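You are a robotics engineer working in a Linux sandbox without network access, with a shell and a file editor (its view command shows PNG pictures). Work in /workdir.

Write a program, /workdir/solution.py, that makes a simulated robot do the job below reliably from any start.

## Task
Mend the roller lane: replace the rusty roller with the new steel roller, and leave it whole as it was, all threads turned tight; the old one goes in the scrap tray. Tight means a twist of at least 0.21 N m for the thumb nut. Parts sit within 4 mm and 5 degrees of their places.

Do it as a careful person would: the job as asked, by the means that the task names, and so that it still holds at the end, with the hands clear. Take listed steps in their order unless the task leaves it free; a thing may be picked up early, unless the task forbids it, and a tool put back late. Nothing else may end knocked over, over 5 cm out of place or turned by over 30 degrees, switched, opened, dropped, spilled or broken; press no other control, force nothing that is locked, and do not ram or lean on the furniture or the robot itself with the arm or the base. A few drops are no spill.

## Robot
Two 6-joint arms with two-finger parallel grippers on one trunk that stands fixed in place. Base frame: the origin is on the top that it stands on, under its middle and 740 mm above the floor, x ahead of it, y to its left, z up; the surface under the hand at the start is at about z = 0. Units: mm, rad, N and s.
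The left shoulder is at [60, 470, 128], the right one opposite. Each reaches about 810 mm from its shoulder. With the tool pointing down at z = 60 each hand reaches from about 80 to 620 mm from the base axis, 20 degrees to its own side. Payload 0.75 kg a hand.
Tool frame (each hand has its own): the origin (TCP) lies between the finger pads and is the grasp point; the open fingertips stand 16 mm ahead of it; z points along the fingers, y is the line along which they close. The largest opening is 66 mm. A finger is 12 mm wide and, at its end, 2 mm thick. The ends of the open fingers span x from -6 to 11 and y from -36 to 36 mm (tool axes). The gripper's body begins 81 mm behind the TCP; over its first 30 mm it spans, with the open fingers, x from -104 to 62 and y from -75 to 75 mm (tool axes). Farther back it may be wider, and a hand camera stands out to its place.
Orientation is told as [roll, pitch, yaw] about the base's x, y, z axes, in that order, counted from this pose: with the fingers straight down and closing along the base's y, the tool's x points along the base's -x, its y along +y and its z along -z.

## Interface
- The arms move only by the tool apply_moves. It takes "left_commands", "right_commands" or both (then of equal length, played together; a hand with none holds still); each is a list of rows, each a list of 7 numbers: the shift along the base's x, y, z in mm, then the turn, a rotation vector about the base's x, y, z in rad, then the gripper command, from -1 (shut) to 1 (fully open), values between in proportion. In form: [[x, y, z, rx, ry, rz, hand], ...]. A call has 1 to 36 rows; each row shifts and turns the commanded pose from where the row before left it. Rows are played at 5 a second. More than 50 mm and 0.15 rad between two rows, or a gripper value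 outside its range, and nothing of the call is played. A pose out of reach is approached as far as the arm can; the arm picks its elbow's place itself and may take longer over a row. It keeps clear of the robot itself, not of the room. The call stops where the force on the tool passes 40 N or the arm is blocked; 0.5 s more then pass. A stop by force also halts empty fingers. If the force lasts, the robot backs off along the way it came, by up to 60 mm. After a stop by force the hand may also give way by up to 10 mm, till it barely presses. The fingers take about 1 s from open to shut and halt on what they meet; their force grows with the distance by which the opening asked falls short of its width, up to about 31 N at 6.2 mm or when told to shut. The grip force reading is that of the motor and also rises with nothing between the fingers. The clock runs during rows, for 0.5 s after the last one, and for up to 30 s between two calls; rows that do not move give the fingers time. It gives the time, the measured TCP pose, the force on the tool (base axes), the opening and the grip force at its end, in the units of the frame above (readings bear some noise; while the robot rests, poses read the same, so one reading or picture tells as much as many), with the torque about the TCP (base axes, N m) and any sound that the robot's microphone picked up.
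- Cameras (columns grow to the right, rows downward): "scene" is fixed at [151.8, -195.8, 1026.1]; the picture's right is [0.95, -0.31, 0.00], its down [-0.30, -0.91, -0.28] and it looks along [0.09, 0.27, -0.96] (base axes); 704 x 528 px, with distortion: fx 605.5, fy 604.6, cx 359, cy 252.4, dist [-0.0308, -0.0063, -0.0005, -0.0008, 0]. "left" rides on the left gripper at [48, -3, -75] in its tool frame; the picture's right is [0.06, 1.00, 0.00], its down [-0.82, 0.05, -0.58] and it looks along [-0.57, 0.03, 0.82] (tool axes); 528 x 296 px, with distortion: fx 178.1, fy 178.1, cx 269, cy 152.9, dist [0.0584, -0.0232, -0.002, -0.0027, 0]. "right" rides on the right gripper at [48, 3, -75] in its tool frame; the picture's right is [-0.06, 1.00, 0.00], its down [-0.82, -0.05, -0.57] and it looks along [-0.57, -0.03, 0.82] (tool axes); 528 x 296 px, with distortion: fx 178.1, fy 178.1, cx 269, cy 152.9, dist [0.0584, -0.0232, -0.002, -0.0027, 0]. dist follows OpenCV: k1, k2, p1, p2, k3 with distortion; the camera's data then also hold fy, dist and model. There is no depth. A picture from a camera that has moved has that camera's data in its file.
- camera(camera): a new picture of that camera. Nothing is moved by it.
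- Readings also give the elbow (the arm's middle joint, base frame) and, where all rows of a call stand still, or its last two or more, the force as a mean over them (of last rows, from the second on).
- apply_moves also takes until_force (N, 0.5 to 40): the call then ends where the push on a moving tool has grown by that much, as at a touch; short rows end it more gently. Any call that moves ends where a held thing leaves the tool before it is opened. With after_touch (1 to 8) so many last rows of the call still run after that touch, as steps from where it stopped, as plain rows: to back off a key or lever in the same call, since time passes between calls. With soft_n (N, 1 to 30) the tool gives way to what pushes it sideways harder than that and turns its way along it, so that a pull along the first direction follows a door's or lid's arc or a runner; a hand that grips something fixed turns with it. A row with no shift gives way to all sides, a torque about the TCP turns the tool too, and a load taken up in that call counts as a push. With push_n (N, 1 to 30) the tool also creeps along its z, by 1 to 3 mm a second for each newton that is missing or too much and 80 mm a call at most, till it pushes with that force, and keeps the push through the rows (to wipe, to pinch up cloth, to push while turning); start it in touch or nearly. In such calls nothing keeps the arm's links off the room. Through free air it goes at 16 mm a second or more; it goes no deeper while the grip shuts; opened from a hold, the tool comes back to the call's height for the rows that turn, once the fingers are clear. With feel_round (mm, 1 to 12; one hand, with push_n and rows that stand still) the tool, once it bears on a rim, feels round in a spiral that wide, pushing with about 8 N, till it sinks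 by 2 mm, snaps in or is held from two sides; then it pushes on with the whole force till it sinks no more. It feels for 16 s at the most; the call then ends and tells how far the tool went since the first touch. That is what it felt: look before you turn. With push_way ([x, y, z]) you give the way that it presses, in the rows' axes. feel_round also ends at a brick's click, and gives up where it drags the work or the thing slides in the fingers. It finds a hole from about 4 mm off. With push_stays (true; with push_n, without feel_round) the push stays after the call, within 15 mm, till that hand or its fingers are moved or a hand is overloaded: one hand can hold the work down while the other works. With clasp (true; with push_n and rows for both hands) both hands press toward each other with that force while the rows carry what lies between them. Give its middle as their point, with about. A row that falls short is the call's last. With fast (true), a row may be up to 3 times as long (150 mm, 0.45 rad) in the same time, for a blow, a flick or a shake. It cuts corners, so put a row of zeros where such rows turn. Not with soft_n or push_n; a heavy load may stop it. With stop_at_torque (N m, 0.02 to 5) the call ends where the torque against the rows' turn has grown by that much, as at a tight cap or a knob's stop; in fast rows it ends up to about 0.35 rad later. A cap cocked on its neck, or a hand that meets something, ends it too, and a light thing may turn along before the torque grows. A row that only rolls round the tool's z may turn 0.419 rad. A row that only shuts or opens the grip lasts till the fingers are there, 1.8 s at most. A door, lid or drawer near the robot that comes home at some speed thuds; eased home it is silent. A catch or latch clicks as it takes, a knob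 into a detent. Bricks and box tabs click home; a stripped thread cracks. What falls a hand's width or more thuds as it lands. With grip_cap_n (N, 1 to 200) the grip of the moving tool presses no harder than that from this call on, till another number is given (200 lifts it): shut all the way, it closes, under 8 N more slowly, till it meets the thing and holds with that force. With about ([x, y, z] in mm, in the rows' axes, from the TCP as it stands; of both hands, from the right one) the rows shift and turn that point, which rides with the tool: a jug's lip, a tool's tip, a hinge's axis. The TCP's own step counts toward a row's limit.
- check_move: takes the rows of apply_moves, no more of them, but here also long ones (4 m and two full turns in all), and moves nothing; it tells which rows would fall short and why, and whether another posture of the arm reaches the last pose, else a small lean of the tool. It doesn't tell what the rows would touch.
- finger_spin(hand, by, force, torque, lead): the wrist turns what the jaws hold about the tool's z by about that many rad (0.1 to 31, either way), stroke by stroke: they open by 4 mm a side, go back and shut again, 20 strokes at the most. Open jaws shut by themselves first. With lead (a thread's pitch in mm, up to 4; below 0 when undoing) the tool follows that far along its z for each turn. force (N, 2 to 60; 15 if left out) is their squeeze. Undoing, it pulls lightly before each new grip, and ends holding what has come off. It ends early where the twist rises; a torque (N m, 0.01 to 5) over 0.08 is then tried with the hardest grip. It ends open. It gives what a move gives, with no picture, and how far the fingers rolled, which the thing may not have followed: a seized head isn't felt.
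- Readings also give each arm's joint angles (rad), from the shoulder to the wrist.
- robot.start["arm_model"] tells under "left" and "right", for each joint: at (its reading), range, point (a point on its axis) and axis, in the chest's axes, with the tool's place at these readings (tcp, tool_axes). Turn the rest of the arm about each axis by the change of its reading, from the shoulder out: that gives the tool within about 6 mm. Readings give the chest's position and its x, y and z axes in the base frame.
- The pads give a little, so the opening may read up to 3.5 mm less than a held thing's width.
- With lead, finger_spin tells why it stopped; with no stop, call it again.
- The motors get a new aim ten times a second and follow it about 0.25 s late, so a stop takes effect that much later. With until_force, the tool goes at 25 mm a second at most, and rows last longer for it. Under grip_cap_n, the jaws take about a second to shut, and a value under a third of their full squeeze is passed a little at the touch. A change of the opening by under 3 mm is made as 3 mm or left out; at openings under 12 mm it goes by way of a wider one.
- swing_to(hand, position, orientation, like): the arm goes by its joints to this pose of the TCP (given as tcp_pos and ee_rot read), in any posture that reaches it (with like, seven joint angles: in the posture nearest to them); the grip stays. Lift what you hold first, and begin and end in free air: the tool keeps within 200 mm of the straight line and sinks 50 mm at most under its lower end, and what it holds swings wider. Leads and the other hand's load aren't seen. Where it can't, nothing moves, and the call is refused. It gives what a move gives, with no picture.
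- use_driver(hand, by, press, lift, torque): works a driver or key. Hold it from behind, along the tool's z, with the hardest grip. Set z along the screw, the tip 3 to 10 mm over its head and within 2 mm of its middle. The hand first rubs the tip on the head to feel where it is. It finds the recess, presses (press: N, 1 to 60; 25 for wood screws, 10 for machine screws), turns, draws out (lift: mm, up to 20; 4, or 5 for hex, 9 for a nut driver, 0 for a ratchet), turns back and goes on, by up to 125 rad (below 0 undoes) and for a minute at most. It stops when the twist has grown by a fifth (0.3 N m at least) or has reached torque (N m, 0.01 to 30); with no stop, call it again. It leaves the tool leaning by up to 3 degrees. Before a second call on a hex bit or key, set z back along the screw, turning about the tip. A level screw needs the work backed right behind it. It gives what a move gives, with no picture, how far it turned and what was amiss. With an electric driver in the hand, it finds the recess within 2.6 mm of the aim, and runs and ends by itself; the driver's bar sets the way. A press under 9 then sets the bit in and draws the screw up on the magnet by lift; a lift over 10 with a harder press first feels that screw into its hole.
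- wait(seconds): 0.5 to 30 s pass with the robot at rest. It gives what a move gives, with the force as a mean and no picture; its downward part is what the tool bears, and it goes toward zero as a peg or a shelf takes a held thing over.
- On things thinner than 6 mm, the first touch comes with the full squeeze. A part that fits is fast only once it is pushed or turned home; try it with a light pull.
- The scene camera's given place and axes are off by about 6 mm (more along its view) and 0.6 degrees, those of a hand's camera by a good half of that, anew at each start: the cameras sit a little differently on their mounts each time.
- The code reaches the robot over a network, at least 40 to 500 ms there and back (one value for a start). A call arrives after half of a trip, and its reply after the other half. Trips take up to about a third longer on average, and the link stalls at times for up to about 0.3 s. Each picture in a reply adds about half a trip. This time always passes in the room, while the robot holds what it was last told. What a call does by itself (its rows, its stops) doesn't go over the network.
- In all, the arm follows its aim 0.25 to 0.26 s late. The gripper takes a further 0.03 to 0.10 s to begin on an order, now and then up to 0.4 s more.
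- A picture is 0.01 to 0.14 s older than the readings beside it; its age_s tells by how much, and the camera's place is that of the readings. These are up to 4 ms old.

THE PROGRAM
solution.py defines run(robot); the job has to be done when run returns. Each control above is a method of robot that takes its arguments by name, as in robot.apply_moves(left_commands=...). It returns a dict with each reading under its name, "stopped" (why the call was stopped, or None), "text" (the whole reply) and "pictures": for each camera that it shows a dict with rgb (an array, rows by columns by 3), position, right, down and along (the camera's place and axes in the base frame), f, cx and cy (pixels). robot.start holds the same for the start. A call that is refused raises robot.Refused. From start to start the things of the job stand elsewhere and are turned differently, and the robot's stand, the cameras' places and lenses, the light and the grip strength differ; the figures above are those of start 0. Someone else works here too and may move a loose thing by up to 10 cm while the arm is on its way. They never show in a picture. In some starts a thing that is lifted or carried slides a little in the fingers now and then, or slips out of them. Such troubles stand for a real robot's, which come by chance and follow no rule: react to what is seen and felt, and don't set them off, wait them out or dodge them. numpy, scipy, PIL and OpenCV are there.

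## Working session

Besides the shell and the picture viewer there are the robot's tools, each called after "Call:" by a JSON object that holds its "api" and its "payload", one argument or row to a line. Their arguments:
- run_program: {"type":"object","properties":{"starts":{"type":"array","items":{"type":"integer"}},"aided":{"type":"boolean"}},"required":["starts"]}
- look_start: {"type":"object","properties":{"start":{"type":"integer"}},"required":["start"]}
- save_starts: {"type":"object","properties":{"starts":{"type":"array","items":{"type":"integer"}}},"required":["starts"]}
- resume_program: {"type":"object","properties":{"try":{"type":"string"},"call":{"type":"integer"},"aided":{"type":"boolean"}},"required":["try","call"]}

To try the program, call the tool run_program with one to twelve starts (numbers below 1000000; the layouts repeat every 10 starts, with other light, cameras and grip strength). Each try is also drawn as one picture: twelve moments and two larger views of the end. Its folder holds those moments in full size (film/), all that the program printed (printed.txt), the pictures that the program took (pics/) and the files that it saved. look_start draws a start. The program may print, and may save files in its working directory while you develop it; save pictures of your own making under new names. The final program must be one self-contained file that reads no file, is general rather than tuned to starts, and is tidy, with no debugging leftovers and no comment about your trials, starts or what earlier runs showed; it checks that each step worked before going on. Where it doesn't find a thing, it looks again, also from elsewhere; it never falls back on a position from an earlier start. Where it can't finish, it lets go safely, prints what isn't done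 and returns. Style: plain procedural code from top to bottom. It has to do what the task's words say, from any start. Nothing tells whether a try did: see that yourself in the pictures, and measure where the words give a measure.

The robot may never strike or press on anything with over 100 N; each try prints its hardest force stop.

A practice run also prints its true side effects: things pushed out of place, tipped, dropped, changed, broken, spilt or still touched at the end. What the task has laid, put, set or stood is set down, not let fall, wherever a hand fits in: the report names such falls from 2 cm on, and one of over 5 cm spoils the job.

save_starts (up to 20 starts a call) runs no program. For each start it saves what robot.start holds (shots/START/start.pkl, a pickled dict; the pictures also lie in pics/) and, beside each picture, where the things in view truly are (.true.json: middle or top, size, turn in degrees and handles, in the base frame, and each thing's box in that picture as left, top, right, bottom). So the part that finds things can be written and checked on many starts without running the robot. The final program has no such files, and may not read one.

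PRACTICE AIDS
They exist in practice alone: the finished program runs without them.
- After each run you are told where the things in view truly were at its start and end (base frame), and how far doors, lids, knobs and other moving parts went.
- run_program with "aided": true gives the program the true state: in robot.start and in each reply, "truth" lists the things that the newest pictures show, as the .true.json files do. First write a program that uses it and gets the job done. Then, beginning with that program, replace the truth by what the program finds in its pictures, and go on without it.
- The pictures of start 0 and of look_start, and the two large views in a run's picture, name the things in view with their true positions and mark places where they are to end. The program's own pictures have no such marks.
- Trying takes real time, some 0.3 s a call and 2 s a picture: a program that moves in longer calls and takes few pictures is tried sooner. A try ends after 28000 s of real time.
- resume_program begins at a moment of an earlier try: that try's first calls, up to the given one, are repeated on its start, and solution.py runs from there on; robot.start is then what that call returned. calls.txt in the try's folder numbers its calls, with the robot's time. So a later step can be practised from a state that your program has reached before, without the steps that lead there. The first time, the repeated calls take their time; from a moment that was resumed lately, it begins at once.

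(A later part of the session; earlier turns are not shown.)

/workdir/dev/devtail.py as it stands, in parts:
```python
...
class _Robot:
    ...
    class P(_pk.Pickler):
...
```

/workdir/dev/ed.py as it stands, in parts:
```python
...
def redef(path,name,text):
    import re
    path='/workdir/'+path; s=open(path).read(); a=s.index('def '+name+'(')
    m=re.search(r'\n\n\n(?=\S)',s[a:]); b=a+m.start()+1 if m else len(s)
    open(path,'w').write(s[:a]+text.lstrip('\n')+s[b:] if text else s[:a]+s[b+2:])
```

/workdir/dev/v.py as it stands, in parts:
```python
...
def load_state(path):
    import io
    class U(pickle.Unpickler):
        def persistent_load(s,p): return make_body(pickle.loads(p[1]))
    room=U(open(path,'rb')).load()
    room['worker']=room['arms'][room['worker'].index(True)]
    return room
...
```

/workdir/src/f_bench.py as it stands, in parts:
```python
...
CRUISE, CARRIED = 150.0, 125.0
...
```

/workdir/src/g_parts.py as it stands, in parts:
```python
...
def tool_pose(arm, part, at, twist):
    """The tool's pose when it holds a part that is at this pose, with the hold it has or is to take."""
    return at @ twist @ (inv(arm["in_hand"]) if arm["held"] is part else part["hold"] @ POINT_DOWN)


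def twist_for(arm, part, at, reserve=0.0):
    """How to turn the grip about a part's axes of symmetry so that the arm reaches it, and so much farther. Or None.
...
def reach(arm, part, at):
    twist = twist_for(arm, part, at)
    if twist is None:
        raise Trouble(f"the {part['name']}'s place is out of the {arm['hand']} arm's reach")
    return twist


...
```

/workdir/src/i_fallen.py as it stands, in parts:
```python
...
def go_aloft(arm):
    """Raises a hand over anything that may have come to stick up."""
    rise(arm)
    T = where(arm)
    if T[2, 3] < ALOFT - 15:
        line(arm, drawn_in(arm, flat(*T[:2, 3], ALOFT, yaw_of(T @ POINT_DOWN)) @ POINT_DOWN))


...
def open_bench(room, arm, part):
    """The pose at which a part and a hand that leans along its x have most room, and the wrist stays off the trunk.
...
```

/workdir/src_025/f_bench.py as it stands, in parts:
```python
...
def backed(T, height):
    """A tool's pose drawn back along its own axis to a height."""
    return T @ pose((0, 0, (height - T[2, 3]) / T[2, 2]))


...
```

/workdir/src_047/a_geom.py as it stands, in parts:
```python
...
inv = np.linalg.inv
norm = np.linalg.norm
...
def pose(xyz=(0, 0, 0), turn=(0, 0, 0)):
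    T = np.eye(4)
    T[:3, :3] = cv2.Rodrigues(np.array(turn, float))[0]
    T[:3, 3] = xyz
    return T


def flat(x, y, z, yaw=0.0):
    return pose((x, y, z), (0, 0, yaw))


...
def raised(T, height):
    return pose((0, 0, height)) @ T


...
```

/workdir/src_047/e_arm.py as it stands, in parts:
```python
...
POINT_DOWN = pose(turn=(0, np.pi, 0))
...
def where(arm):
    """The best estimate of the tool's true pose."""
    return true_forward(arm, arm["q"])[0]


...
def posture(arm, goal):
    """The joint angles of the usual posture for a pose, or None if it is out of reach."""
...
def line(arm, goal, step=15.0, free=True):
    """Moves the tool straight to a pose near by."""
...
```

Call:
{"api": "run_program", "payload": {
  "starts": [200,201,202,203,204,205,206,207,208,209]
}}

```text
start 200: the program ran to its end; ended at 2376 s after 1449 calls; force stops 0; side effects: none; picture: runs/049_start200/film.png
truly, at the start (base frame, mm): roller lane frame middle [199.0, 149.0, 51.0], turned -91.0 degrees; steel roller middle [203.0, 286.0, 45.0], turned -91.0 degrees; steel roller middle [201.0, 231.0, 45.0], turned -91.0 degrees; steel roller middle [200.0, 176.0, 45.0], turned -91.0 degrees; steel roller middle [355.0, -76.0, 30.0], turned -90.0 degrees; steel roller middle [197.0, 66.0, 45.0], turned -91.0 degrees; steel roller middle [196.0, 11.0, 45.0], turned -91.0 degrees; guide rail middle [114.0, 151.0, 75.0], turned -91.0 degrees; keeper bar middle [285.0, 146.0, 56.0], turned -91.0 degrees; guide rail middle [285.0, 146.0, 75.0], turned -91.0 degrees; thumb nut middle [114.0, 151.0, 96.0], turned -91.0 degrees; thumb nut middle [285.0, 146.0, 96.0], turned -91.0 degrees; rusty roller middle [199.0, 121.0, 45.0], turned -91.0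 degrees; scrap tray top [351.0, -203.0, 4.0], turned -105.0 degrees; scrap tray middle [351.0, -203.0, 18.0], turned -105.0 degrees; roller lane leaflet middle [650.0, 113.0, 133.0], turned -87.0 degrees
truly, at the end (base frame, mm): roller lane frame middle [199.0, 149.0, 51.0], turned -91.0 degrees; steel roller middle [203.0, 285.0, 45.0], turned -91.0 degrees; steel roller middle [201.0, 230.0, 45.0], turned -91.0 degrees; steel roller middle [200.0, 175.0, 45.0], turned -91.0 degrees; steel roller middle [198.0, 121.0, 45.0], turned -91.0 degrees; steel roller middle [197.0, 65.0, 45.0], turned -91.0 degrees; steel roller middle [196.0, 10.0, 45.0], turned -91.0 degrees; keeper bar middle [113.0, 152.0, 56.0], turned -92.0 degrees; guide rail middle [113.0, 150.0, 75.0], turned -92.0 degrees; keeper bar middle [285.0, 145.0, 56.0], turned -92.0 degrees; guide rail middle [284.0, 147.0, 75.0], turned -92.0 degrees; thumb nut middle [114.0, 151.0, 96.0], turned 32.0 degrees; thumb nut middle [285.0, 146.0, 96.0], turned 42.0 degrees; rusty roller middle [349.0, -201.0, 20.0], turned -105.0 degrees; scrap tray top [351.0, -203.0, 4.0], turned -105.0 degrees
Trouble: the far guide rail slipped out of the fingers.
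Trouble: the near guide rail slipped out of the fingers.
The lane is mended, and the rusty roller is in the scrap tray.

start 201: the program ran to its end; ended at 1974 s after 1379 calls; force stops 0; side effects: none; picture: runs/049_start201/film.png
truly, at the start (base frame, mm): roller lane frame middle [297.0, 263.0, 51.0], turned -111.0 degrees; steel roller middle [346.0, 392.0, 45.0], turned -111.0 degrees; steel roller middle [327.0, 340.0, 45.0], turned -111.0 degrees; steel roller middle [307.0, 289.0, 45.0], turned -111.0 degrees; steel roller middle [355.0, -76.0, 30.0], turned -90.0 degrees; steel roller middle [268.0, 186.0, 45.0], turned -111.0 degrees; steel roller middle [248.0, 135.0, 45.0], turned -111.0 degrees; keeper bar middle [217.0, 294.0, 56.0], turned -111.0 degrees; guide rail middle [217.0, 294.0, 75.0], turned -111.0 degrees; keeper bar middle [377.0, 233.0, 56.0], turned -111.0 degrees; guide rail middle [377.0, 233.0, 75.0], turned -111.0 degrees; thumb nut middle [217.0, 294.0, 96.0], turned -111.0 degrees; thumb nut middle [377.0, 233.0, 96.0], turned -111.0 degrees; rusty roller middle [287.0, 238.0, 45.0], turned -111.0 degrees; scrap tray top [412.0, -179.0, 4.0], turned -83.0 degrees; scrap tray middle [412.0, -179.0, 18.0], turned -83.0 degrees
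truly, at the end (base frame, mm): roller lane frame middle [297.0, 263.0, 51.0], turned -111.0 degrees; steel roller middle [347.0, 392.0, 45.0], turned -111.0 degrees; steel roller middle [327.0, 341.0, 45.0], turned -111.0 degrees; steel roller middle [307.0, 289.0, 45.0], turned -111.0 degrees; steel roller middle [289.0, 237.0, 45.0], turned -111.0 degrees; steel roller middle [268.0, 187.0, 45.0], turned -111.0 degrees; steel roller middle [248.0, 135.0, 45.0], turned -111.0 degrees; keeper bar middle [218.0, 294.0, 56.0], turned -111.0 degrees; guide rail middle [218.0, 293.0, 75.0], turned -111.0 degrees; keeper bar middle [378.0, 233.0, 56.0], turned -111.0 degrees; guide rail middle [377.0, 233.0, 75.0], turned -111.0 degrees; thumb nut middle [217.0, 294.0, 96.0], turned 11.0 degrees; thumb nut middle [377.0, 233.0, 96.0], turned 20.0 degrees; rusty roller middle [408.0, -184.0, 20.0], turned -83.0 degrees; scrap tray top [412.0, -179.0, 4.0], turned -83.0 degrees
Trouble: the near guide rail slipped out of the fingers.
Trouble: the near guide rail slipped out of the fingers.
Trouble: the near guide rail slipped out of the fingers.
The lane is mended, and the rusty roller is in the scrap tray.

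start 202: the program ran to its end; ended at 1815 s after 1308 calls; force stops 0; side effects: none; picture: runs/049_start202/film.png
truly, at the start (base frame, mm): roller lane frame middle [335.0, 227.0, 51.0], turned -95.0 degrees; steel roller middle [347.0, 364.0, 45.0], turned -95.0 degrees; steel roller middle [342.0, 309.0, 45.0], turned -95.0 degrees; steel roller middle [338.0, 254.0, 45.0], turned -95.0 degrees; steel roller middle [355.0, -76.0, 30.0], turned -90.0 degrees; steel roller middle [328.0, 145.0, 45.0], turned -95.0 degrees; steel roller middle [323.0, 90.0, 45.0], turned -95.0 degrees; keeper bar middle [250.0, 234.0, 56.0], turned -95.0 degrees; guide rail middle [250.0, 234.0, 75.0], turned -95.0 degrees; keeper bar middle [420.0, 220.0, 56.0], turned -95.0 degrees; guide rail middle [420.0, 220.0, 75.0], turned -95.0 degrees; thumb nut middle [250.0, 234.0, 96.0], turned -95.0 degrees; thumb nut middle [420.0, 220.0, 96.0], turned -95.0 degrees; rusty roller middle [333.0, 200.0, 45.0], turned -95.0 degrees; scrap tray top [467.0, -214.0, 4.0], turned -96.0 degrees; scrap tray middle [467.0, -214.0, 18.0], turned -96.0 degrees
truly, at the end (base frame, mm): roller lane frame middle [335.0, 227.0, 51.0], turned -95.0 degrees; steel roller middle [347.0, 363.0, 45.0], turned -95.0 degrees; steel roller middle [342.0, 309.0, 45.0], turned -95.0 degrees; steel roller middle [337.0, 254.0, 45.0], turned -95.0 degrees; steel roller middle [334.0, 199.0, 45.0], turned -95.0 degrees; steel roller middle [328.0, 144.0, 45.0], turned -95.0 degrees; steel roller middle [323.0, 89.0, 45.0], turned -95.0 degrees; keeper bar middle [251.0, 235.0, 56.0], turned -95.0 degrees; guide rail middle [250.0, 234.0, 75.0], turned -95.0 degrees;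 keeper bar middle [421.0, 220.0, 56.0], turned -95.0 degrees; guide rail middle [421.0, 219.0, 75.0], turned -95.0 degrees; thumb nut middle [250.0, 234.0, 96.0], turned 34.0 degrees; thumb nut middle [420.0, 220.0, 96.0], turned 34.0 degrees; rusty roller middle [466.0, -213.0, 20.0], turned -97.0 degrees; scrap tray top [467.0, -214.0, 4.0], turned -96.0 degrees
Trouble: the far guide rail slipped out of the fingers.
Trouble: the far keeper bar slipped out of the fingers.
Trouble: the near guide rail slipped out of the fingers.
Trouble: the new roller's place is out of the left arm's reach.
Trouble: the near keeper bar slipped out of the fingers.
The lane is mended, and the rusty roller is in the scrap tray.

start 203: the program ran to its end; ended at 2430 s after 1649 calls; force stops 0; side effects: none; picture: runs/049_start203/film.png
truly, at the start (base frame, mm): roller lane frame middle [275.0, 218.0, 51.0], turned -77.0 degrees; steel roller middle [245.0, 352.0, 45.0], turned -77.0 degrees; steel roller middle [257.0, 298.0, 45.0], turned -77.0 degrees; steel roller middle [269.0, 245.0, 45.0], turned -77.0 degrees; steel roller middle [255.0, -76.0, 30.0], turned -90.0 degrees; steel roller middle [294.0, 138.0, 45.0], turned -77.0 degrees; steel roller middle [306.0, 84.0, 45.0], turned -77.0 degrees; keeper bar middle [192.0, 199.0, 56.0], turned -77.0 degrees; guide rail middle [192.0, 199.0, 75.0], turned -77.0 degrees; keeper bar middle [359.0, 237.0, 56.0], turned -77.0 degrees; guide rail middle [359.0, 237.0, 75.0], turned -77.0 degrees; thumb nut middle [192.0, 199.0, 96.0], turned -77.0 degrees; thumb nut middle [359.0, 237.0, 96.0], turned -77.0 degrees; rusty roller middle [281.0, 191.0, 45.0], turned -77.0 degrees; scrap tray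 top [223.0, -178.0, 4.0], turned -95.0 degrees; scrap tray middle [223.0, -178.0, 18.0], turned -95.0 degrees
truly, at the end (base frame, mm): roller lane frame middle [275.0, 218.0, 51.0], turned -77.0 degrees; steel roller middle [245.0, 352.0, 45.0], turned -77.0 degrees; steel roller middle [257.0, 298.0, 45.0], turned -77.0 degrees; steel roller middle [269.0, 244.0, 45.0], turned -77.0 degrees; steel roller middle [280.0, 190.0, 45.0], turned -77.0 degrees; steel roller middle [294.0, 137.0, 45.0], turned -77.0 degrees; steel roller middle [306.0, 83.0, 45.0], turned -77.0 degrees; keeper bar middle [191.0, 199.0, 56.0], turned -77.0 degrees; guide rail middle [193.0, 198.0, 75.0], turned -77.0 degrees; keeper bar middle [360.0, 237.0, 56.0], turned -77.0 degrees; guide rail middle [359.0, 236.0, 75.0], turned -77.0 degrees; thumb nut middle [192.0, 199.0, 96.0], turned 58.0 degrees; thumb nut middle [359.0, 237.0, 96.0], turned 56.0 degrees; rusty roller middle [225.0, -178.0, 20.0], turned -95.0 degrees; scrap tray top [223.0, -177.0, 4.0], turned -95.0 degrees
Trouble: the far guide rail slipped out of the fingers.
Trouble: the near guide rail slipped out of the fingers.
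Trouble: the near guide rail slipped out of the fingers.
Trouble: the far keeper bar slipped out of the fingers.
Trouble: the near keeper bar slipped out of the fingers.
The lane is mended, and the rusty roller is in the scrap tray.

start 204: the program ran to its end; ended at 1853 s after 1206 calls; force stops 0; side effects: none; picture: runs/049_start204/film.png
truly, at the start (base frame, mm): roller lane frame middle [232.0, 165.0, 51.0], turned -66.0 degrees; steel roller middle [176.0, 290.0, 45.0], turned -66.0 degrees; steel roller middle [198.0, 240.0, 45.0], turned -66.0 degrees; steel roller middle [220.0, 190.0, 45.0], turned -66.0 degrees; steel roller middle [255.0, -76.0, 30.0], turned -90.0 degrees; steel roller middle [265.0, 89.0, 45.0], turned -66.0 degrees; steel roller middle [287.0, 39.0, 45.0], turned -66.0 degrees; keeper bar middle [153.0, 130.0, 56.0], turned -66.0 degrees; guide rail middle [153.0, 130.0, 75.0], turned -66.0 degrees; keeper bar middle [310.0, 199.0, 56.0], turned -66.0 degrees; guide rail middle [310.0, 199.0, 75.0], turned -66.0 degrees; thumb nut middle [153.0, 130.0, 96.0], turned -66.0 degrees; thumb nut middle [310.0, 199.0, 96.0], turned -66.0 degrees; rusty roller middle [243.0, 139.0, 45.0], turned -66.0 degrees; scrap tray top [389.0, -192.0, 4.0], turned -86.0 degrees; roller lane leaflet middle [541.0, 102.0, 133.0], turned -90.0 degrees
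truly, at the end (base frame, mm): roller lane frame middle [231.0, 165.0, 51.0], turned -66.0 degrees; steel roller middle [176.0, 291.0, 45.0], turned -66.0 degrees; steel roller middle [198.0, 241.0, 45.0], turned -66.0 degrees; steel roller middle [220.0, 190.0, 45.0], turned -66.0 degrees; steel roller middle [242.0, 140.0, 45.0], turned -66.0 degrees; steel roller middle [265.0, 90.0, 45.0], turned -66.0 degrees; steel roller middle [287.0, 39.0, 45.0], turned -66.0 degrees; keeper bar middle [152.0, 130.0, 56.0], turned -66.0 degrees; guide rail middle [153.0, 131.0, 75.0], turned -66.0 degrees; keeper bar middle [311.0, 199.0, 56.0], turned -66.0 degrees; guide rail middle [310.0, 200.0, 75.0], turned -66.0 degrees; thumb nut middle [153.0, 130.0, 96.0], turned -38.0 degrees; thumb nut middle [310.0, 199.0, 96.0], turned -37.0 degrees
Trouble: the far keeper bar slipped out of the fingers.
Trouble: the far keeper bar leaves the fingers no room.
Trouble: the near guide rail slipped out of the fingers.
The lane is mended, and the rusty roller is in the scrap tray.

start 205: the program ran to its end; ended at 1673 s after 1078 calls; force stops 0; side effects: none; picture: runs/049_start205/film.png
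truly, at the start (base frame, mm): roller lane frame middle [295.0, 213.0, 51.0], turned -74.0 degrees; steel roller middle [257.0, 345.0, 45.0], turned -74.0 degrees; steel roller middle [272.0, 292.0, 45.0], turned -74.0 degrees; steel roller middle [288.0, 240.0, 45.0], turned -74.0 degrees; steel roller middle [255.0, -76.0, 30.0], turned -90.0 degrees; steel roller middle [318.0, 134.0, 45.0], turned -74.0 degrees; steel roller middle [333.0, 81.0, 45.0], turned -74.0 degrees; keeper bar middle [213.0, 190.0, 56.0], turned -74.0 degrees; guide rail middle [213.0, 190.0, 75.0], turned -74.0 degrees; keeper bar middle [377.0, 237.0, 56.0], turned -74.0 degrees; guide rail middle [377.0, 237.0, 75.0], turned -74.0 degrees; thumb nut middle [213.0, 190.0, 96.0], turned -74.0 degrees; thumb nut middle [377.0, 237.0, 96.0], turned -74.0 degrees; rusty roller middle [303.0, 187.0, 45.0], turned -74.0 degrees; scrap tray top [146.0, -214.0, 4.0], turned -73.0 degrees; scrap tray middle [146.0, -214.0, 18.0], turned -73.0 degrees
truly, at the end (base frame, mm): roller lane frame middle [295.0, 213.0, 51.0], turned -74.0 degrees; steel roller middle [257.0, 346.0, 45.0], turned -74.0 degrees; steel roller middle [272.0, 293.0, 45.0], turned -74.0 degrees; steel roller middle [287.0, 240.0, 45.0], turned -74.0 degrees; steel roller middle [303.0, 186.0, 45.0], turned -74.0 degrees; steel roller middle [318.0, 134.0, 45.0], turned -74.0 degrees; steel roller middle [333.0, 82.0, 45.0], turned -74.0 degrees; keeper bar middle [485.0, 585.0, 6.0], turned 36.0 degrees; guide rail middle [41.0, 193.0, 13.0], turned -70.0 degrees; keeper bar middle [377.0, 237.0, 56.0], turned -74.0 degrees; guide rail middle [334.0, 568.0, 9.0], turned -120.0 degrees; thumb nut middle [363.0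, 461.0, 8.0], turned 107.0 degrees; rusty roller middle [142.0, -213.0, 20.0], turned -72.0 degrees; scrap tray top [146.0, -214.0, 4.0], turned -73.0 degrees
Trouble: the far keeper bar slipped out of the fingers.
Trouble: the far guide rail slipped out of the fingers.
Trouble: the far guide rail slipped out of the fingers.
Trouble: the near keeper bar slipped out of the fingers.
Trouble: the left arm was stopped: stopped in row 6 (left hand): the held thing left the tool; the commanded pose is now the measured one.
Trouble: a pose is out of the left arm's reach.
Trouble: a pose is out of the left arm's reach.
Trouble: a pose is out of the left arm's reach.
Trouble: a pose is out of the left arm's reach.
Trouble: a pose is out of the left arm's reach.
Giving up: it did not work in seven attempts.
Trouble: a pose is out of the left arm's reach.
Trouble: a pose is out of the left arm's reach.
Not done: refit the near keeper bar, refit the near guide rail, screw on the near thumb nut, refit the far guide rail, screw on the far thumb nut.

start 206: the program ran to its end; ended at 1625 s after 1130 calls; force stops 0; side effects: none; picture: runs/049_start206/film.png
truly, at the start (base frame, mm): roller lane frame middle [280.0, 237.0, 51.0], turned -100.0 degrees; steel roller middle [303.0, 373.0, 45.0], turned -100.0 degrees; steel roller middle [294.0, 319.0, 45.0], turned -100.0 degrees; steel roller middle [284.0, 264.0, 45.0], turned -100.0 degrees; steel roller middle [355.0, -76.0, 30.0], turned -90.0 degrees; steel roller middle [265.0, 156.0, 45.0], turned -100.0 degrees; steel roller middle [256.0, 102.0, 45.0], turned -100.0 degrees; keeper bar middle [195.0, 252.0, 56.0], turned -100.0 degrees; guide rail middle [195.0, 252.0, 75.0], turned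 -100.0 degrees; keeper bar middle [364.0, 222.0, 56.0], turned -100.0 degrees; guide rail middle [364.0, 222.0, 75.0], turned -100.0 degrees; thumb nut middle [195.0, 252.0, 96.0], turned -100.0 degrees; thumb nut middle [364.0, 222.0, 96.0], turned -100.0 degrees; rusty roller middle [275.0, 210.0, 45.0], turned -100.0 degrees; scrap tray top [423.0, -192.0, 4.0], turned -94.0 degrees; scrap tray middle [423.0, -192.0, 18.0], turned -94.0 degrees
truly, at the end (base frame, mm): roller lane frame middle [280.0, 237.0, 51.0], turned -100.0 degrees; steel roller middle [303.0, 373.0, 45.0], turned -100.0 degrees; steel roller middle [294.0, 319.0, 45.0], turned -100.0 degrees; steel roller middle [284.0, 265.0, 45.0], turned -100.0 degrees; steel roller middle [276.0, 209.0, 45.0], turned -100.0 degrees; steel roller middle [265.0, 157.0, 45.0], turned -100.0 degrees; steel roller middle [256.0, 102.0, 45.0], turned -100.0 degrees; keeper bar middle [195.0, 252.0, 56.0], turned -100.0 degrees; guide rail middle [195.0, 252.0, 75.0], turned -100.0 degrees; keeper bar middle [364.0, 223.0, 56.0], turned -100.0 degrees; guide rail middle [363.0, 222.0, 75.0], turned -100.0 degrees; thumb nut middle [195.0, 252.0, 96.0], turned 179.0 degrees; thumb nut middle [364.0, 223.0, 96.0], turned 28.0 degrees; rusty roller middle [420.0, -194.0, 20.0], turned -94.0 degrees; scrap tray top [423.0, -192.0, 4.0], turned -94.0 degrees
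Trouble: the far guide rail slipped out of the fingers.
Trouble: the new roller's place is out of the left arm's reach.
The lane is mended, and the rusty roller is in the scrap tray.

start 207: the program ran to its end; ended at 1959 s after 1500 calls; force stops 0; side effects: none; picture: runs/049_start207/film.png
truly, at the start (base frame, mm): roller lane frame middle [234.0, 192.0, 51.0], turned -89.0 degrees; steel roller middle [232.0, 330.0, 45.0], turned -89.0 degrees; steel roller middle [233.0, 275.0, 45.0], turned -89.0 degrees; steel roller middle [234.0, 220.0, 45.0], turned -89.0 degrees; steel roller middle [355.0, -76.0, 30.0], turned -90.0 degrees; steel roller middle [236.0, 110.0, 45.0], turned -89.0 degrees; steel roller middle [237.0, 55.0, 45.0], turned -89.0 degrees; keeper bar middle [149.0, 191.0, 56.0], turned -89.0 degrees; guide rail middle [149.0, 191.0, 75.0], turned -89.0 degrees; keeper bar middle [320.0, 194.0, 56.0], turned -89.0 degrees; guide rail middle [320.0, 194.0, 75.0], turned -89.0 degrees; thumb nut middle [149.0, 191.0, 96.0], turned -89.0 degrees; thumb nut middle [320.0, 194.0, 96.0], turned -89.0 degrees; rusty roller middle [235.0, 165.0, 45.0], turned -89.0 degrees; scrap tray top [342.0, -186.0, 4.0], turned -85.0 degrees; roller lane leaflet middle [665.0, 225.0, 133.0], turned -87.0 degrees
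truly, at the end (base frame, mm): roller lane frame middle [234.0, 192.0, 51.0], turned -89.0 degrees; steel roller middle [232.0, 329.0, 45.0], turned -89.0 degrees; steel roller middle [233.0, 274.0, 45.0], turned -89.0 degrees; steel roller middle [234.0, 219.0, 45.0], turned -89.0 degrees; steel roller middle [236.0, 164.0, 45.0], turned -89.0 degrees; steel roller middle [236.0, 109.0, 45.0], turned -89.0 degrees; steel roller middle [237.0, 54.0, 45.0], turned -89.0 degrees; keeper bar middle [149.0, 191.0, 56.0], turned -89.0 degrees; guide rail middle [148.0, 190.0, 75.0], turned -89.0 degrees; keeper bar middle [319.0, 194.0, 56.0], turned -89.0 degrees; guide rail middle [320.0, 193.0, 75.0], turned -89.0 degrees; thumb nut middle [149.0, 191.0, 96.0], turned 51.0 degrees; thumb nut middle [320.0, 194.0, 96.0], turned -12.0 degrees; rusty roller middle [339.0, -188.0, 20.0], turned -86.0 degrees; scrap tray top [342.0, -186.0, 4.0], turned -85.0 degrees
Trouble: the far guide rail slipped out of the fingers.
Trouble: the far guide rail slipped out of the fingers.
Trouble: the near keeper bar slipped out of the fingers.
Trouble: the left arm was stopped: stopped in row 7 (left hand): the held thing left the tool; the commanded pose is now the measured one.
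The lane is mended, and the rusty roller is in the scrap tray.

start 208: the program ran to its end; ended at 1525 s after 1133 calls; force stops 0; side effects: none; picture: runs/049_start208/film.png
truly, at the start (base frame, mm): roller lane frame middle [287.0, 287.0, 51.0], turned -94.0 degrees; steel roller middle [296.0, 424.0, 45.0], turned -94.0 degrees; steel roller middle [292.0, 369.0, 45.0], turned -94.0 degrees; steel roller middle [289.0, 314.0, 45.0], turned -94.0 degrees; steel roller middle [255.0, -76.0, 30.0], turned -90.0 degrees; steel roller middle [281.0, 204.0, 45.0], turned -94.0 degrees; steel roller middle [278.0, 149.0, 45.0], turned -94.0 degrees; keeper bar middle [201.0, 292.0, 56.0], turned -94.0 degrees; guide rail middle [201.0, 292.0, 75.0], turned -94.0 degrees; keeper bar middle [372.0, 281.0, 56.0], turned -94.0 degrees; guide rail middle [372.0, 281.0, 75.0], turned -94.0 degrees; thumb nut middle [201.0, 292.0, 96.0], turned -94.0 degrees; thumb nut middle [372.0, 281.0, 96.0], turned -94.0 degrees; rusty roller middle [285.0, 259.0, 45.0], turned -94.0 degrees; scrap tray top [277.0, -169.0, 4.0], turned -86.0 degrees; roller lane leaflet middle [567.0, 85.0, 133.0], turned -85.0 degrees
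truly, at the end (base frame, mm): roller lane frame middle [287.0, 287.0, 51.0], turned -94.0 degrees; steel roller middle [296.0, 424.0, 45.0], turned 86.0 degrees; steel roller middle [292.0, 368.0, 45.0], turned -94.0 degrees; steel roller middle [289.0, 313.0, 45.0], turned -94.0 degrees; steel roller middle [284.0, 259.0, 45.0], turned -94.0 degrees; steel roller middle [281.0, 204.0, 45.0], turned -94.0 degrees; steel roller middle [278.0, 149.0, 45.0], turned -94.0 degrees; keeper bar middle [202.0, 291.0, 56.0], turned -94.0 degrees; guide rail middle [202.0, 292.0, 75.0], turned -94.0 degrees; keeper bar middle [371.0, 282.0, 56.0], turned -94.0 degrees; guide rail middle [372.0, 281.0, 75.0], turned -94.0 degrees; thumb nut middle [202.0, 292.0, 96.0], turned 34.0 degrees; thumb nut middle [372.0, 281.0, 96.0], turned 36.0 degrees; rusty roller middle [279.0, -175.0, 20.0], turned -87.0 degrees; scrap tray top [277.0, -169.0, 4.0], turned -86.0 degrees
Trouble: the far keeper bar slipped out of the fingers.
Trouble: the near keeper bar slipped out of the fingers.
The lane is mended, and the rusty roller is in the scrap tray.

start 209: the program ran to its end; ended at 1721 s after 1236 calls; force stops 0; side effects: none; picture: runs/049_start209/film.png
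truly, at the start (base frame, mm): roller lane frame middle [397.0, 387.0, 51.0], turned -121.0 degrees; steel roller middle [468.0, 506.0, 45.0], turned -121.0 degrees; steel roller middle [440.0, 458.0, 45.0], turned -121.0 degrees; steel roller middle [412.0, 411.0, 45.0], turned -121.0 degrees; steel roller middle [355.0, -76.0, 30.0], turned -90.0 degrees; steel roller middle [355.0, 316.0, 45.0], turned -121.0 degrees; steel roller middle [327.0, 269.0, 45.0], turned -121.0 degrees; keeper bar middle [324.0, 431.0, 56.0], turned -121.0 degrees; guide rail middle [324.0, 431.0, 75.0], turned -121.0 degrees; keeper bar middle [471.0, 344.0, 56.0], turned -121.0 degrees; guide rail middle [471.0, 344.0, 75.0], turned -121.0 degrees; thumb nut middle [324.0, 431.0, 96.0], turned -121.0 degrees; thumb nut middle [471.0, 344.0, 96.0], turned -121.0 degrees; rusty roller middle [383.0, 364.0, 45.0], turned -121.0 degrees; scrap tray top [277.0, -182.0, 4.0], turned 103.0 degrees; scrap tray middle [277.0, -182.0, 18.0], turned 103.0 degrees
truly, at the end (base frame, mm): roller lane frame middle [397.0, 387.0, 51.0], turned -121.0 degrees; steel roller middle [467.0, 506.0, 45.0], turned -121.0 degrees; steel roller middle [440.0, 459.0, 45.0], turned -121.0 degrees; steel roller middle [412.0, 411.0, 45.0], turned -121.0 degrees; steel roller middle [384.0, 363.0, 45.0], turned -120.0 degrees; steel roller middle [356.0, 317.0, 45.0], turned -121.0 degrees; steel roller middle [327.0, 270.0, 45.0], turned -121.0 degrees; keeper bar middle [323.0, 431.0, 56.0], turned -121.0 degrees; guide rail middle [324.0, 432.0, 75.0], turned -120.0 degrees; keeper bar middle [472.0, 344.0, 56.0], turned -121.0 degrees; guide rail middle [470.0, 343.0, 75.0], turned -121.0 degrees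; thumb nut middle [324.0, 431.0, 96.0], turned 6.0 degrees; thumb nut middle [471.0, 344.0, 96.0], turned 17.0 degrees; rusty roller middle [272.0, -183.0, 20.0], turned -76.0 degrees; scrap tray top [277.0, -182.0, 4.0], turned 103.0 degrees
Trouble: the far guide rail slipped out of the fingers.
Trouble: the near keeper bar slipped out of the fingers.
The lane is mended, and the rusty roller is in the scrap tray.
```

```bash
cd /workdir; cp -r src src_049; n=$(grep -n "STOPPED stopped in row 6" runs/049_start205/log.txt | tail -1 | cut -d: -f1); sed -n "$((n-48)),$((n+22))p" runs/049_start205/log.txt | grep -v "locate lane" | cut -c1-240
```

```text
    find_again left lane [c964]
      inspect left lane [c964]
        v179 search lane [296.1 216.3   0.  -76.2] 0.5 was [296.1 216.3   0.  -74.2] 0.5s
       -> True
    views_round [352.5 466.2 189.6 -89. ] [c967]
    match 5 [327. 532.  28.   0.   0. -58.] 0.6
    views_round [327.  532.1  28.1 -57.9] [c977]
    match 9 [329. 533.  20.   0.   0. -58.] 0.64
    v188 recognise True lie 1 [326. 531.  27.   1.  -0. -58.] TRUE None
      shares {0: 0.7, 1: 0.81}
  pick_up_fallen left near keeper bar [0. 0. 0. 0.] [c985]
    v189 recognise True lie 1 [326. 531.  26.   1.  -0. -58.] TRUE None
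      shares {0: 0.4, 1: 0.82}
    v190 recognise True lie 1 [327. 531.  26.   2.  -0. -58.] TRUE None
      shares {0: 0.31, 1: 0.89}
    settle 1 [-0.2 -0.3 -0.3  0.4 -0.2 -0.1]
    lower 28.0(-1.2,0.2):4 25.2(-1.0,-0.2):3 23.1(-0.5,-0.1):5 20.5(-0.5,0.1):4 17.4(-0.2,0.1):4 15.0(-0.8,0.1):5 12.2(-0.9,0.2):4 10.0(-0.3,0.1):4 7.7(-0.3,-0.1):3 4.7(0.0,0.1):4 2.8(0.0,0.1):4 0.7(0.6,0.2):4 -0.8(0.1,0.3):3
    grip 0 F=[2.7, 1.3, 4.9] T=[-0.03, 0.13, 0.01] o=11.9 g=33.3
    lift left near keeper bar 150.0 [c1006]
      v191 hold ok 0.96/116 [-0.4  0.3 -0.4 -0.3 -0.2  0. ]
  CHECKPOINT 1010 turn_over t 1590.5 cpu 79
  turn_over left [c1010]
    open_bench left near keeper bar [c1010]
     -> [478.6 606.    9.  126. ]
    set_down left [ 478.6  606.     9.  -144. ] [c1010]
      v192 hold ok 0.94/116 [-1.1  0.2 -0.8 -0.6 -0.1  0. ]
      lower 45.2(0.4,0.8):2 42.0(-0.1,0.5):2 39.9(-0.2,0.6):3 36.7(0.2,0.8):3 33.8(-0.3,0.8):2 30.7(0.2,0.8):2 27.5(-0.0,0.8):2 24.2(0.2,0.8):1 21.6(-0.6,0.9):2 18.9(-0.3,1.0):2 15.7(-0.0,1.3):2 12.8(-0.4,1.2):3 11.8(-0.6,1.2):5 11.7(-0.7,1
      v193 locate near keeper bar ok 1.00/135 at [477.5 609.   49.9  36.5] corr [ 0.  -0.2  0.4  0.  -0.1 -0.1] thing [-0.2 -0.1  0.  -0. ]
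    pick_up_fallen left near keeper bar [0. 0. 0. 0.] [c1031]
      v194 recognise True lie 1 [478. 607.   9.   0.   0.  36.] TRUE None
        shares {0: 0.38, 1: 0.86}
      v195 recognise True lie 1 [478. 607.   8.   0.  -0.  36.] TRUE None
        shares {0: 0.4, 1: 0.92}
      settle 1 [ 0.3 -0.7 -1.1 -0.2  0.   0.1]
      lower 29.8(0.1,0.6):4 26.5(0.5,0.6):4 24.3(0.7,0.5):4 22.0(-0.1,0.2):3 19.4(0.2,0.2):4 17.0(0.3,0.1):4 14.9(0.4,0.3):4 11.4(0.5,0.2):4 9.3(0.2,0.0):4 7.3(0.6,0.1):4 4.8(0.8,0.0):4 1.8(0.3,0.0):4 -0.2(0.5,-0.0):4
      grip 0 F=[1.1, 1.4, 3.7] T=[-0.08, 0.13, -0.07] o=11.6 g=33.1
      lift left near keeper bar 150.0 [c1053]
        v196 hold ok 0.95/115 [-0.5  0.3 -1.7 -0.3 -0.6  0.2]
    lower 29.0(-0.3,0.4):2 27.4(-0.5,0.4):2 25.7(-0.2,0.5):2 23.0(-1.0,0.3):1 21.7(-1.1,0.3):1 19.9(-0.9,0.6):2 17.9(-0.8,0.5):2 15.2(-0.7,0.6):2 13.3(-0.8,0.5):2 11.6(-0.9,0.6):2 9.7(-0.9,0.7):2 9.2(-1.0,0.6):5 9.2(-1.0,0.6):7 9.2(-1.0,0.6
    STOPPED stopped in row 6 (left hand): the held thing left the tool; the commanded pose is now the measured one
  TROUBLE turn_over the left arm was stopped: stopped in row 6 (left hand): the held thing left the tool; the commanded pose is now the measured one
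TROUBLE put_right the left arm was stopped: stopped in row 6 (left hand): the held thing left the tool; the commanded pose is now the measured one
stand_clear left [c1078]
stand_clear right [c1078]
```

```bash
cd /workdir; n=$(grep -n "STOPPED stopped in row 7" runs/049_start207/log.txt | grep "held thing" | tail -1 | cut -d: -f1); sed -n "$((n-16)),$((n+30))p" runs/049_start207/log.txt | grep -v "locate lane" | cut -c1-240; grep -B3 -E "^ *-> True" runs/049_start206/log.txt | grep -E "roll -0.05" | cut -c1-150
```

```text
     -> [ 369.   387.2    9.  -140. ]
    set_down left [369.  387.2   9.  -50. ] [c1027]
      v190 hold ok 0.99/127 [-0.8  0.1 -1.1  0.1  0.1  0.2]
      lower 44.1(-0.9,-1.0):-3 42.1(-0.6,-1.1):1 40.1(-0.3,-1.5):2 37.9(-0.3,-1.2):2 34.1(-0.6,-1.5):2 30.9(-0.6,-1.7):2 28.3(0.0,-1.8):2 25.5(-0.4,-1.9):3 22.9(-0.7,-2.1):3 19.8(-0.7,-2.1):2 16.4(-0.8,-2.3):2 13.1(-0.8,-2.6):3 11.8(-0.8,-2
      v191 locate near keeper bar ok 1.00/133 at [368.6 381.7  54.  -49.3] corr [-0.2 -0.1  0.3 -0.   0.1 -0. ] thing [-0.6 -0.4  0.   0.2]
    pick_up_fallen left near keeper bar [0. 0. 0. 0.] [c1048]
      v192 recognise True lie 1 [366. 384.   9.  -0.  -0. -50.] TRUE None
        shares {0: 0.37, 1: 0.84}
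      v193 recognise True lie 1 [367. 383.   8.  -0.  -0. -50.] TRUE None
        shares {0: 0.39, 1: 0.91}
      settle 1 [-0.3  0.6 -0.3 -0.1  0.2 -0.1]
      lower 27.9(-0.3,-0.5):4 25.5(-0.9,-0.4):4 23.7(-0.6,-0.7):3 21.0(-1.3,-0.4):3 19.2(-1.2,-0.7):4 15.8(-1.2,-0.9):3 14.0(-2.1,-0.6):3 10.7(-2.2,-0.6):4 8.4(-1.5,-1.1):4 5.9(-1.8,-1.1):4 3.5(-2.2,-1.0):4 0.7(-1.6,-1.5):4
      grip 0 F=[-1.8, 0.0, 3.1] T=[-0.13, -0.24, -0.07] o=11.9 g=32.5
      lift left near keeper bar 150.0 [c1069]
        v194 hold ok 0.98/123 [-0.9  0.1 -1.5  0.  -0.1 -0. ]
    lower 28.6(0.2,0.2):1 27.4(0.4,0.3):1 25.1(0.5,0.3):1 23.1(0.6,0.4):3 20.8(0.3,0.1):1 18.7(0.4,0.1):1 16.7(1.0,0.3):2 15.1(0.6,0.1):2 12.9(0.2,0.3):2 10.7(0.3,0.2):2 9.6(0.2,-0.0):2 8.8(0.4,-0.1):6 8.7(0.4,-0.1):9
    STOPPED stopped in row 7 (left hand): the held thing left the tool; the commanded pose is now the measured one
  TROUBLE turn_over the left arm was stopped: stopped in row 7 (left hand): the held thing left the tool; the commanded pose is now the measured one
TROUBLE put_right the left arm was stopped: stopped in row 7 (left hand): the held thing left the tool; the commanded pose is now the measured one
CHECKPOINT 1093 put_right near keeper bar t 1416.0 cpu 57
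put_right near keeper bar [c1093]
  find_fallen near keeper bar [c1093]
    find_again left lane [c1094]
      inspect left lane [c1094]
        v195 search lane [246.6 187.7   0.  -91.1] 0.46 was [243.6 187.7   0.  -89.1] 0.5s
       -> True
    views_round [368.9 386.6  12.2 -50.5] [c1097]
    match 5 [394. 400.   5.   0.   1. -52.] 0.78
    views_round [393.7 400.1   4.7 -51.9] [c1107]
    match 9 [391. 404.   4.   0.  -0. -52.] 0.85
    v204 recognise True lie 0 [388. 405.   5.  -1.   0. -52.] TRUE None
      shares {0: 0.95, 1: 0.71}
  pick_up_fallen left near keeper bar [0. 0. 0. 0.] [c1115]
    v205 recognise True lie 0 [389. 404.   6.  -0.  -0. -52.] TRUE None
      shares {0: 0.87, 1: 0.41}
    v206 recognise True lie 0 [389. 404.   5.  -0.  -0. -52.] TRUE None
      shares {0: 0.93, 1: 0.46}
    settle 1 [ 0.2 -0.2 -0.6 -0.2  0.3  0. ]
      roll -0.05 got -0.04 shift [-0.1  0.1 -0. ] tilt [ 0.1 -0. ] F=[5.5, -5.3, -0.3] T=[-0.04, 0.49, 0.47] o=29.7 g=32.9 
      roll -0.05 got -0.06 shift [-0. -0.  0.] tilt [-0.  -0.1] F=[6.3, -5.9, -0.5] T=[0.0, 0.41, 0.56] o=29.7 g=32.8 
      roll -0.05 got -0.05 shift [ 0.1  0.  -0.1] tilt [0. 0.] F=[5.9, -4.6, -0.2] T=[-0.05, 0.44, 0.66] o=29.7 g=32.9 
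      roll -0.05 got -0.05 shift [-0.1 -0.2  0. ] tilt [-0. -0.] F=[-1.2, 2.2, 7.2] T=[0.18, 0.09, 0.47] o=29.1 g=33.2 
      roll -0.05 got -0.05 shift [ 0.  -0.1  0. ] tilt [-0. -0.] F=[-2.4, 2.1, 4.4] T=[0.12, 0.07, 0.51] o=29.1 g=33.3 
      roll -0.05 got -0.04 shift [ 0.  -0.1  0. ] tilt [-0. -0.] F=[-1.7, 3.3, 3.8] T=[0.04, 0.0, 0.56] o=29.1 g=33.1 
```

```bash
cd /workdir; cat > dev/z.py <<'E'
exec(open('/workdir/dev/ed.py').read())
redef('src/i_fallen.py','drawn_in','')
redef('src/f_bench.py','rise','''
def drawn_in(arm, T):
    """A pose shifted toward the shoulder, as far as it takes to reach it high up."""
    out = T[:2, 3] - arm["shoulder"]
    return flat(*(out * min(0, 495 / norm(out) - 1)), 0) @ T


def rise(arm):
    """Draws the tool back to the cruising height, or up if that would lead out of reach."""
    T = where(arm)
    if T[2, 3] < CRUISE - 8:
        goal = backed(T, CRUISE)
        line(arm, drawn_in(arm, raised(T, CRUISE - T[2, 3])) if posture(arm, goal) is None else goal, 12)
''')
E
python3 dev/z.py; grep -n -B3 -A3 "def go_aloft" src/i_fallen.py; cat > dev/z.py <<'E'
exec(open('/workdir/dev/v.py').read())
import re
def follow(arm,path,free=True):
    arm['q']=path[-1]; P.extend(path)
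for log in sorted(glob.glob('runs/04[79]*/log.txt')):
    d=os.path.dirname(log); txt=open(log).read(); row=[]
    for m in re.finditer(r'CHECKPOINT (\d+) turn_over',txt):
        room=load_state(f'{d}/state_{m[1]}.pkl')
        arm=[a for a in room['arms'] if a['held']][0]; part=arm['held']
        at=open_bench(room,arm,part); P=[]
        T=at@flat(0,0,0,np.pi/2*(part['half'][0]>50))@part['hold']@POINT_DOWN
        arm['held']=None
        tw=twist_for(arm,part,at@flat(0,0,0,np.pi/2*(part['half'][0]>50)))
        T=tool_pose(arm,part,at@flat(0,0,0,np.pi/2*(part['half'][0]>50)),tw); arm['q']=posture(arm,T)
        line(arm,at@pose(turn=(0,part['lean']-part['tip'],0))@inv(at)@T)
        fb=posture(arm,backed(where(arm),CRUISE)) is None; P=[]
        try: go_aloft(arm); P_=np.array(P); row.append(f"{'up' if fb else 'back'} elbow {P_[:,2].min():.2f} wrist {P_[:,4].max():.2f}")
        except Trouble as e: row.append('FAIL')
    if row: print(d[5:],row)
E
python3 dev/z.py; awk '/screw_on near/{f=1} f' runs/049_start206/log.txt | grep -E "roll|->" | tail -32 | cut -c1-150
```

```text
105-            yield from ((each, at @ flat(0, 0, 0, yaw)) for yaw in np.arange(0, 360, 40) * DEG)
106-
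107-
108:def go_aloft(arm):
109-    """Raises a hand over anything that may have come to stick up."""
110-    rise(arm)
111-    T = where(arm)
047_start191 ['back elbow 0.82 wrist 2.05', 'back elbow 0.83 wrist 2.05', 'back elbow 0.83 wrist 2.05']
047_start194 ['back elbow 1.40 wrist 1.96', 'back elbow 1.39 wrist 1.96', 'back elbow 1.39 wrist 1.96', 'back elbow 1.39 wrist 1.96', 'back elbow 1.39 wrist 1.96', 'back elbow 1.39 wrist 1.96']
047_start195 ['up elbow 1.76 wrist 1.81', 'back elbow 1.04 wrist 2.03', 'back elbow 1.03 wrist 2.03', 'back elbow 1.03 wrist 2.03']
047_start196 ['back elbow 0.90 wrist 1.99', 'back elbow 0.90 wrist 1.99']
047_start198 ['back elbow 1.25 wrist 1.99', 'back elbow 1.19 wrist 2.00']
047_start199 ['back elbow 1.35 wrist 1.93']
049_start200 ['up elbow 1.49 wrist 1.97']
049_start201 ['up elbow 1.13 wrist 1.69', 'back elbow 0.59 wrist 2.14']
049_start203 ['up elbow 1.48 wrist 1.81']
049_start205 ['up elbow 1.19 wrist 1.82']
049_start207 ['back elbow 1.23 wrist 1.98']
    roll 5.39 got 5.38 shift [ 0.2 -1.3  1.6] tilt [ 0.2 -0.1] F=[-0.6, 0.7, -2.7] T=[0.04, -0.05, -0.13] o=42.3 g=0.1 
     -> [-0.06  0.08 -0.54]
    roll -5.39 got -5.37 shift [ 1.  -0.1 -1.3] tilt [0.  0.2] F=[-2.8, 3.9, 0.3] T=[-0.03, -0.11, 0.05] o=29.7 g=33.4 {'stop_at_torque': 0.12}
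    roll 5.39 got 5.38 shift [ 0.9 -0.6  2.3] tilt [ 0.4 -0.4] F=[1.5, -1.4, -2.8] T=[0.1, 0.04, -0.1] o=41.4 g=0.0 
     -> [-0.07  0.13 -0.38]
    roll -5.38 got -5.37 shift [ 1.1  0.3 -0.9] tilt [ 0.1 -0. ] F=[-2.9, 5.0, 0.3] T=[-0.3, -0.05, 0.1] o=30.0 g=32.9 {'stop_at_torque': 0.12}
    roll 5.39 got 5.39 shift [2.8 0.1 3.1] tilt [ 0.4 -0.6] F=[1.1, -0.2, -1.7] T=[0.06, 0.11, -0.04] o=42.0 g=0.0 
     -> [-0.03  0.05 -0.19]
    roll -5.42 got -5.4 shift [ 0.4  0.1 -0.9] tilt [-0. -0.] F=[0.4, 0.2, 0.8] T=[-0.1, 0.14, 0.12] o=29.4 g=33.4 {'stop_at_torque': 0.12}
    roll 5.39 got 5.38 shift [ 1.6 -1.   1.6] tilt [ 0.4 -0.5] F=[1.8, -0.4, -2.0] T=[0.12, 0.02, -0.11] o=42.3 g=0.1 
     -> [ 0.01  0.06 -0.11]
    roll -5.4 got -5.4 shift [-0.7 -0.6 -0.8] tilt [-0.4 -0.2] F=[-2.9, 0.7, 0.8] T=[-0.2, -0.07, 0.09] o=29.4 g=33.0 {'stop_at_torque': 0.12}
    roll 5.42 got 5.4 shift [ 1.7 -1.7  2.8] tilt [ 0.1 -0.4] F=[-2.2, 4.1, -3.0] T=[-0.03, -0.09, -0.11] o=42.3 g=0.0 
     -> [-0.05  0.08 -0.28]
    roll -5.39 got -5.38 shift [ 0.2 -0.2 -1. ] tilt [0.  0.1] F=[2.4, -2.6, -0.1] T=[-0.02, -0.02, 0.17] o=30.0 g=33.4 {'stop_at_torque': 0.12}
    roll 5.39 got 5.38 shift [-0.9 -0.9  1.6] tilt [0.2 0.1] F=[0.4, 0.5, -4.2] T=[-0.07, -0.03, -0.07] o=42.0 g=0.0 
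     -> [ 0.    0.06 -0.22]
    roll -5.37 got -5.38 shift [ 1.2  0.6 -0.9] tilt [-0.2 -0.3] F=[0.8, -3.2, -0.7] T=[0.02, 0.18, 0.08] o=30.0 g=33.4 {'stop_at_torque': 0.12}
    roll 5.41 got 5.4 shift [ 1.3 -0.4  3. ] tilt [ 0.3 -0.1] F=[-1.6, 0.6, -2.3] T=[0.06, -0.03, -0.13] o=42.0 g=0.0 
     -> [-0.05  0.03 -0.4 ]
    roll -5.4 got -2.79 shift [-0.4  1.3 -0.6] tilt [-0.   0.4] F=[1.0, -1.7, 2.5] T=[0.17, -0.03, -0.24] o=29.1 g=32.6 STOP=stopped in row 24 (left h
    roll 2.79 got 2.77 shift [0.6 0.  0.5] tilt [0.1 0. ] F=[-0.2, 2.7, -3.4] T=[-0.07, 0.04, -0.08] o=42.3 g=0.0 
     -> [ 0.    0.05 -0.7 ]
      roll -0.05 got -0.04 shift [ 0.1 -0.1  0. ] tilt [-0.1 -0.1] F=[-0.9, 0.9, 2.1] T=[0.17, -0.12, 0.36] o=29.7 g=33.0 
      roll -0.05 got -0.05 shift [-0. -0.  0.] tilt [-0.  0.] F=[-1.2, 1.8, 1.2] T=[-0.15, 0.02, 0.33] o=29.7 g=33.4 
      roll -0.05 got -0.05 shift [ 0.  -0.3 -0. ] tilt [-0.  -0.1] F=[-1.8, 2.9, 3.2] T=[0.11, 0.09, 0.35] o=29.4 g=33.2 
      roll -0.05 got -0.05 shift [ 0.1 -0.2 -0.1] tilt [ 0.1 -0.1] F=[0.2, 0.1, 7.5] T=[0.16, 0.14, 0.4] o=29.1 g=33.1 
      roll -0.05 got -0.05 shift [-0. -0.  0.] tilt [-0.  0.] F=[-2.1, 2.2, 3.6] T=[0.11, 0.02, 0.44] o=29.1 g=33.2 
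      roll -0.05 got -0.05 shift [-0.1 -0.2  0. ] tilt [-0. -0.] F=[-1.2, 2.2, 7.2] T=[0.18, 0.09, 0.47] o=29.1 g=33.2 
      roll -0.05 got -0.05 shift [ 0.  -0.1  0. ] tilt [-0. -0.] F=[-2.4, 2.1, 4.4] T=[0.12, 0.07, 0.51] o=29.1 g=33.3 
      roll -0.05 got -0.04 shift [ 0.  -0.1  0. ] tilt [-0. -0.] F=[-1.7, 3.3, 3.8] T=[0.04, 0.0, 0.56] o=29.1 g=33.1 
     -> True
```

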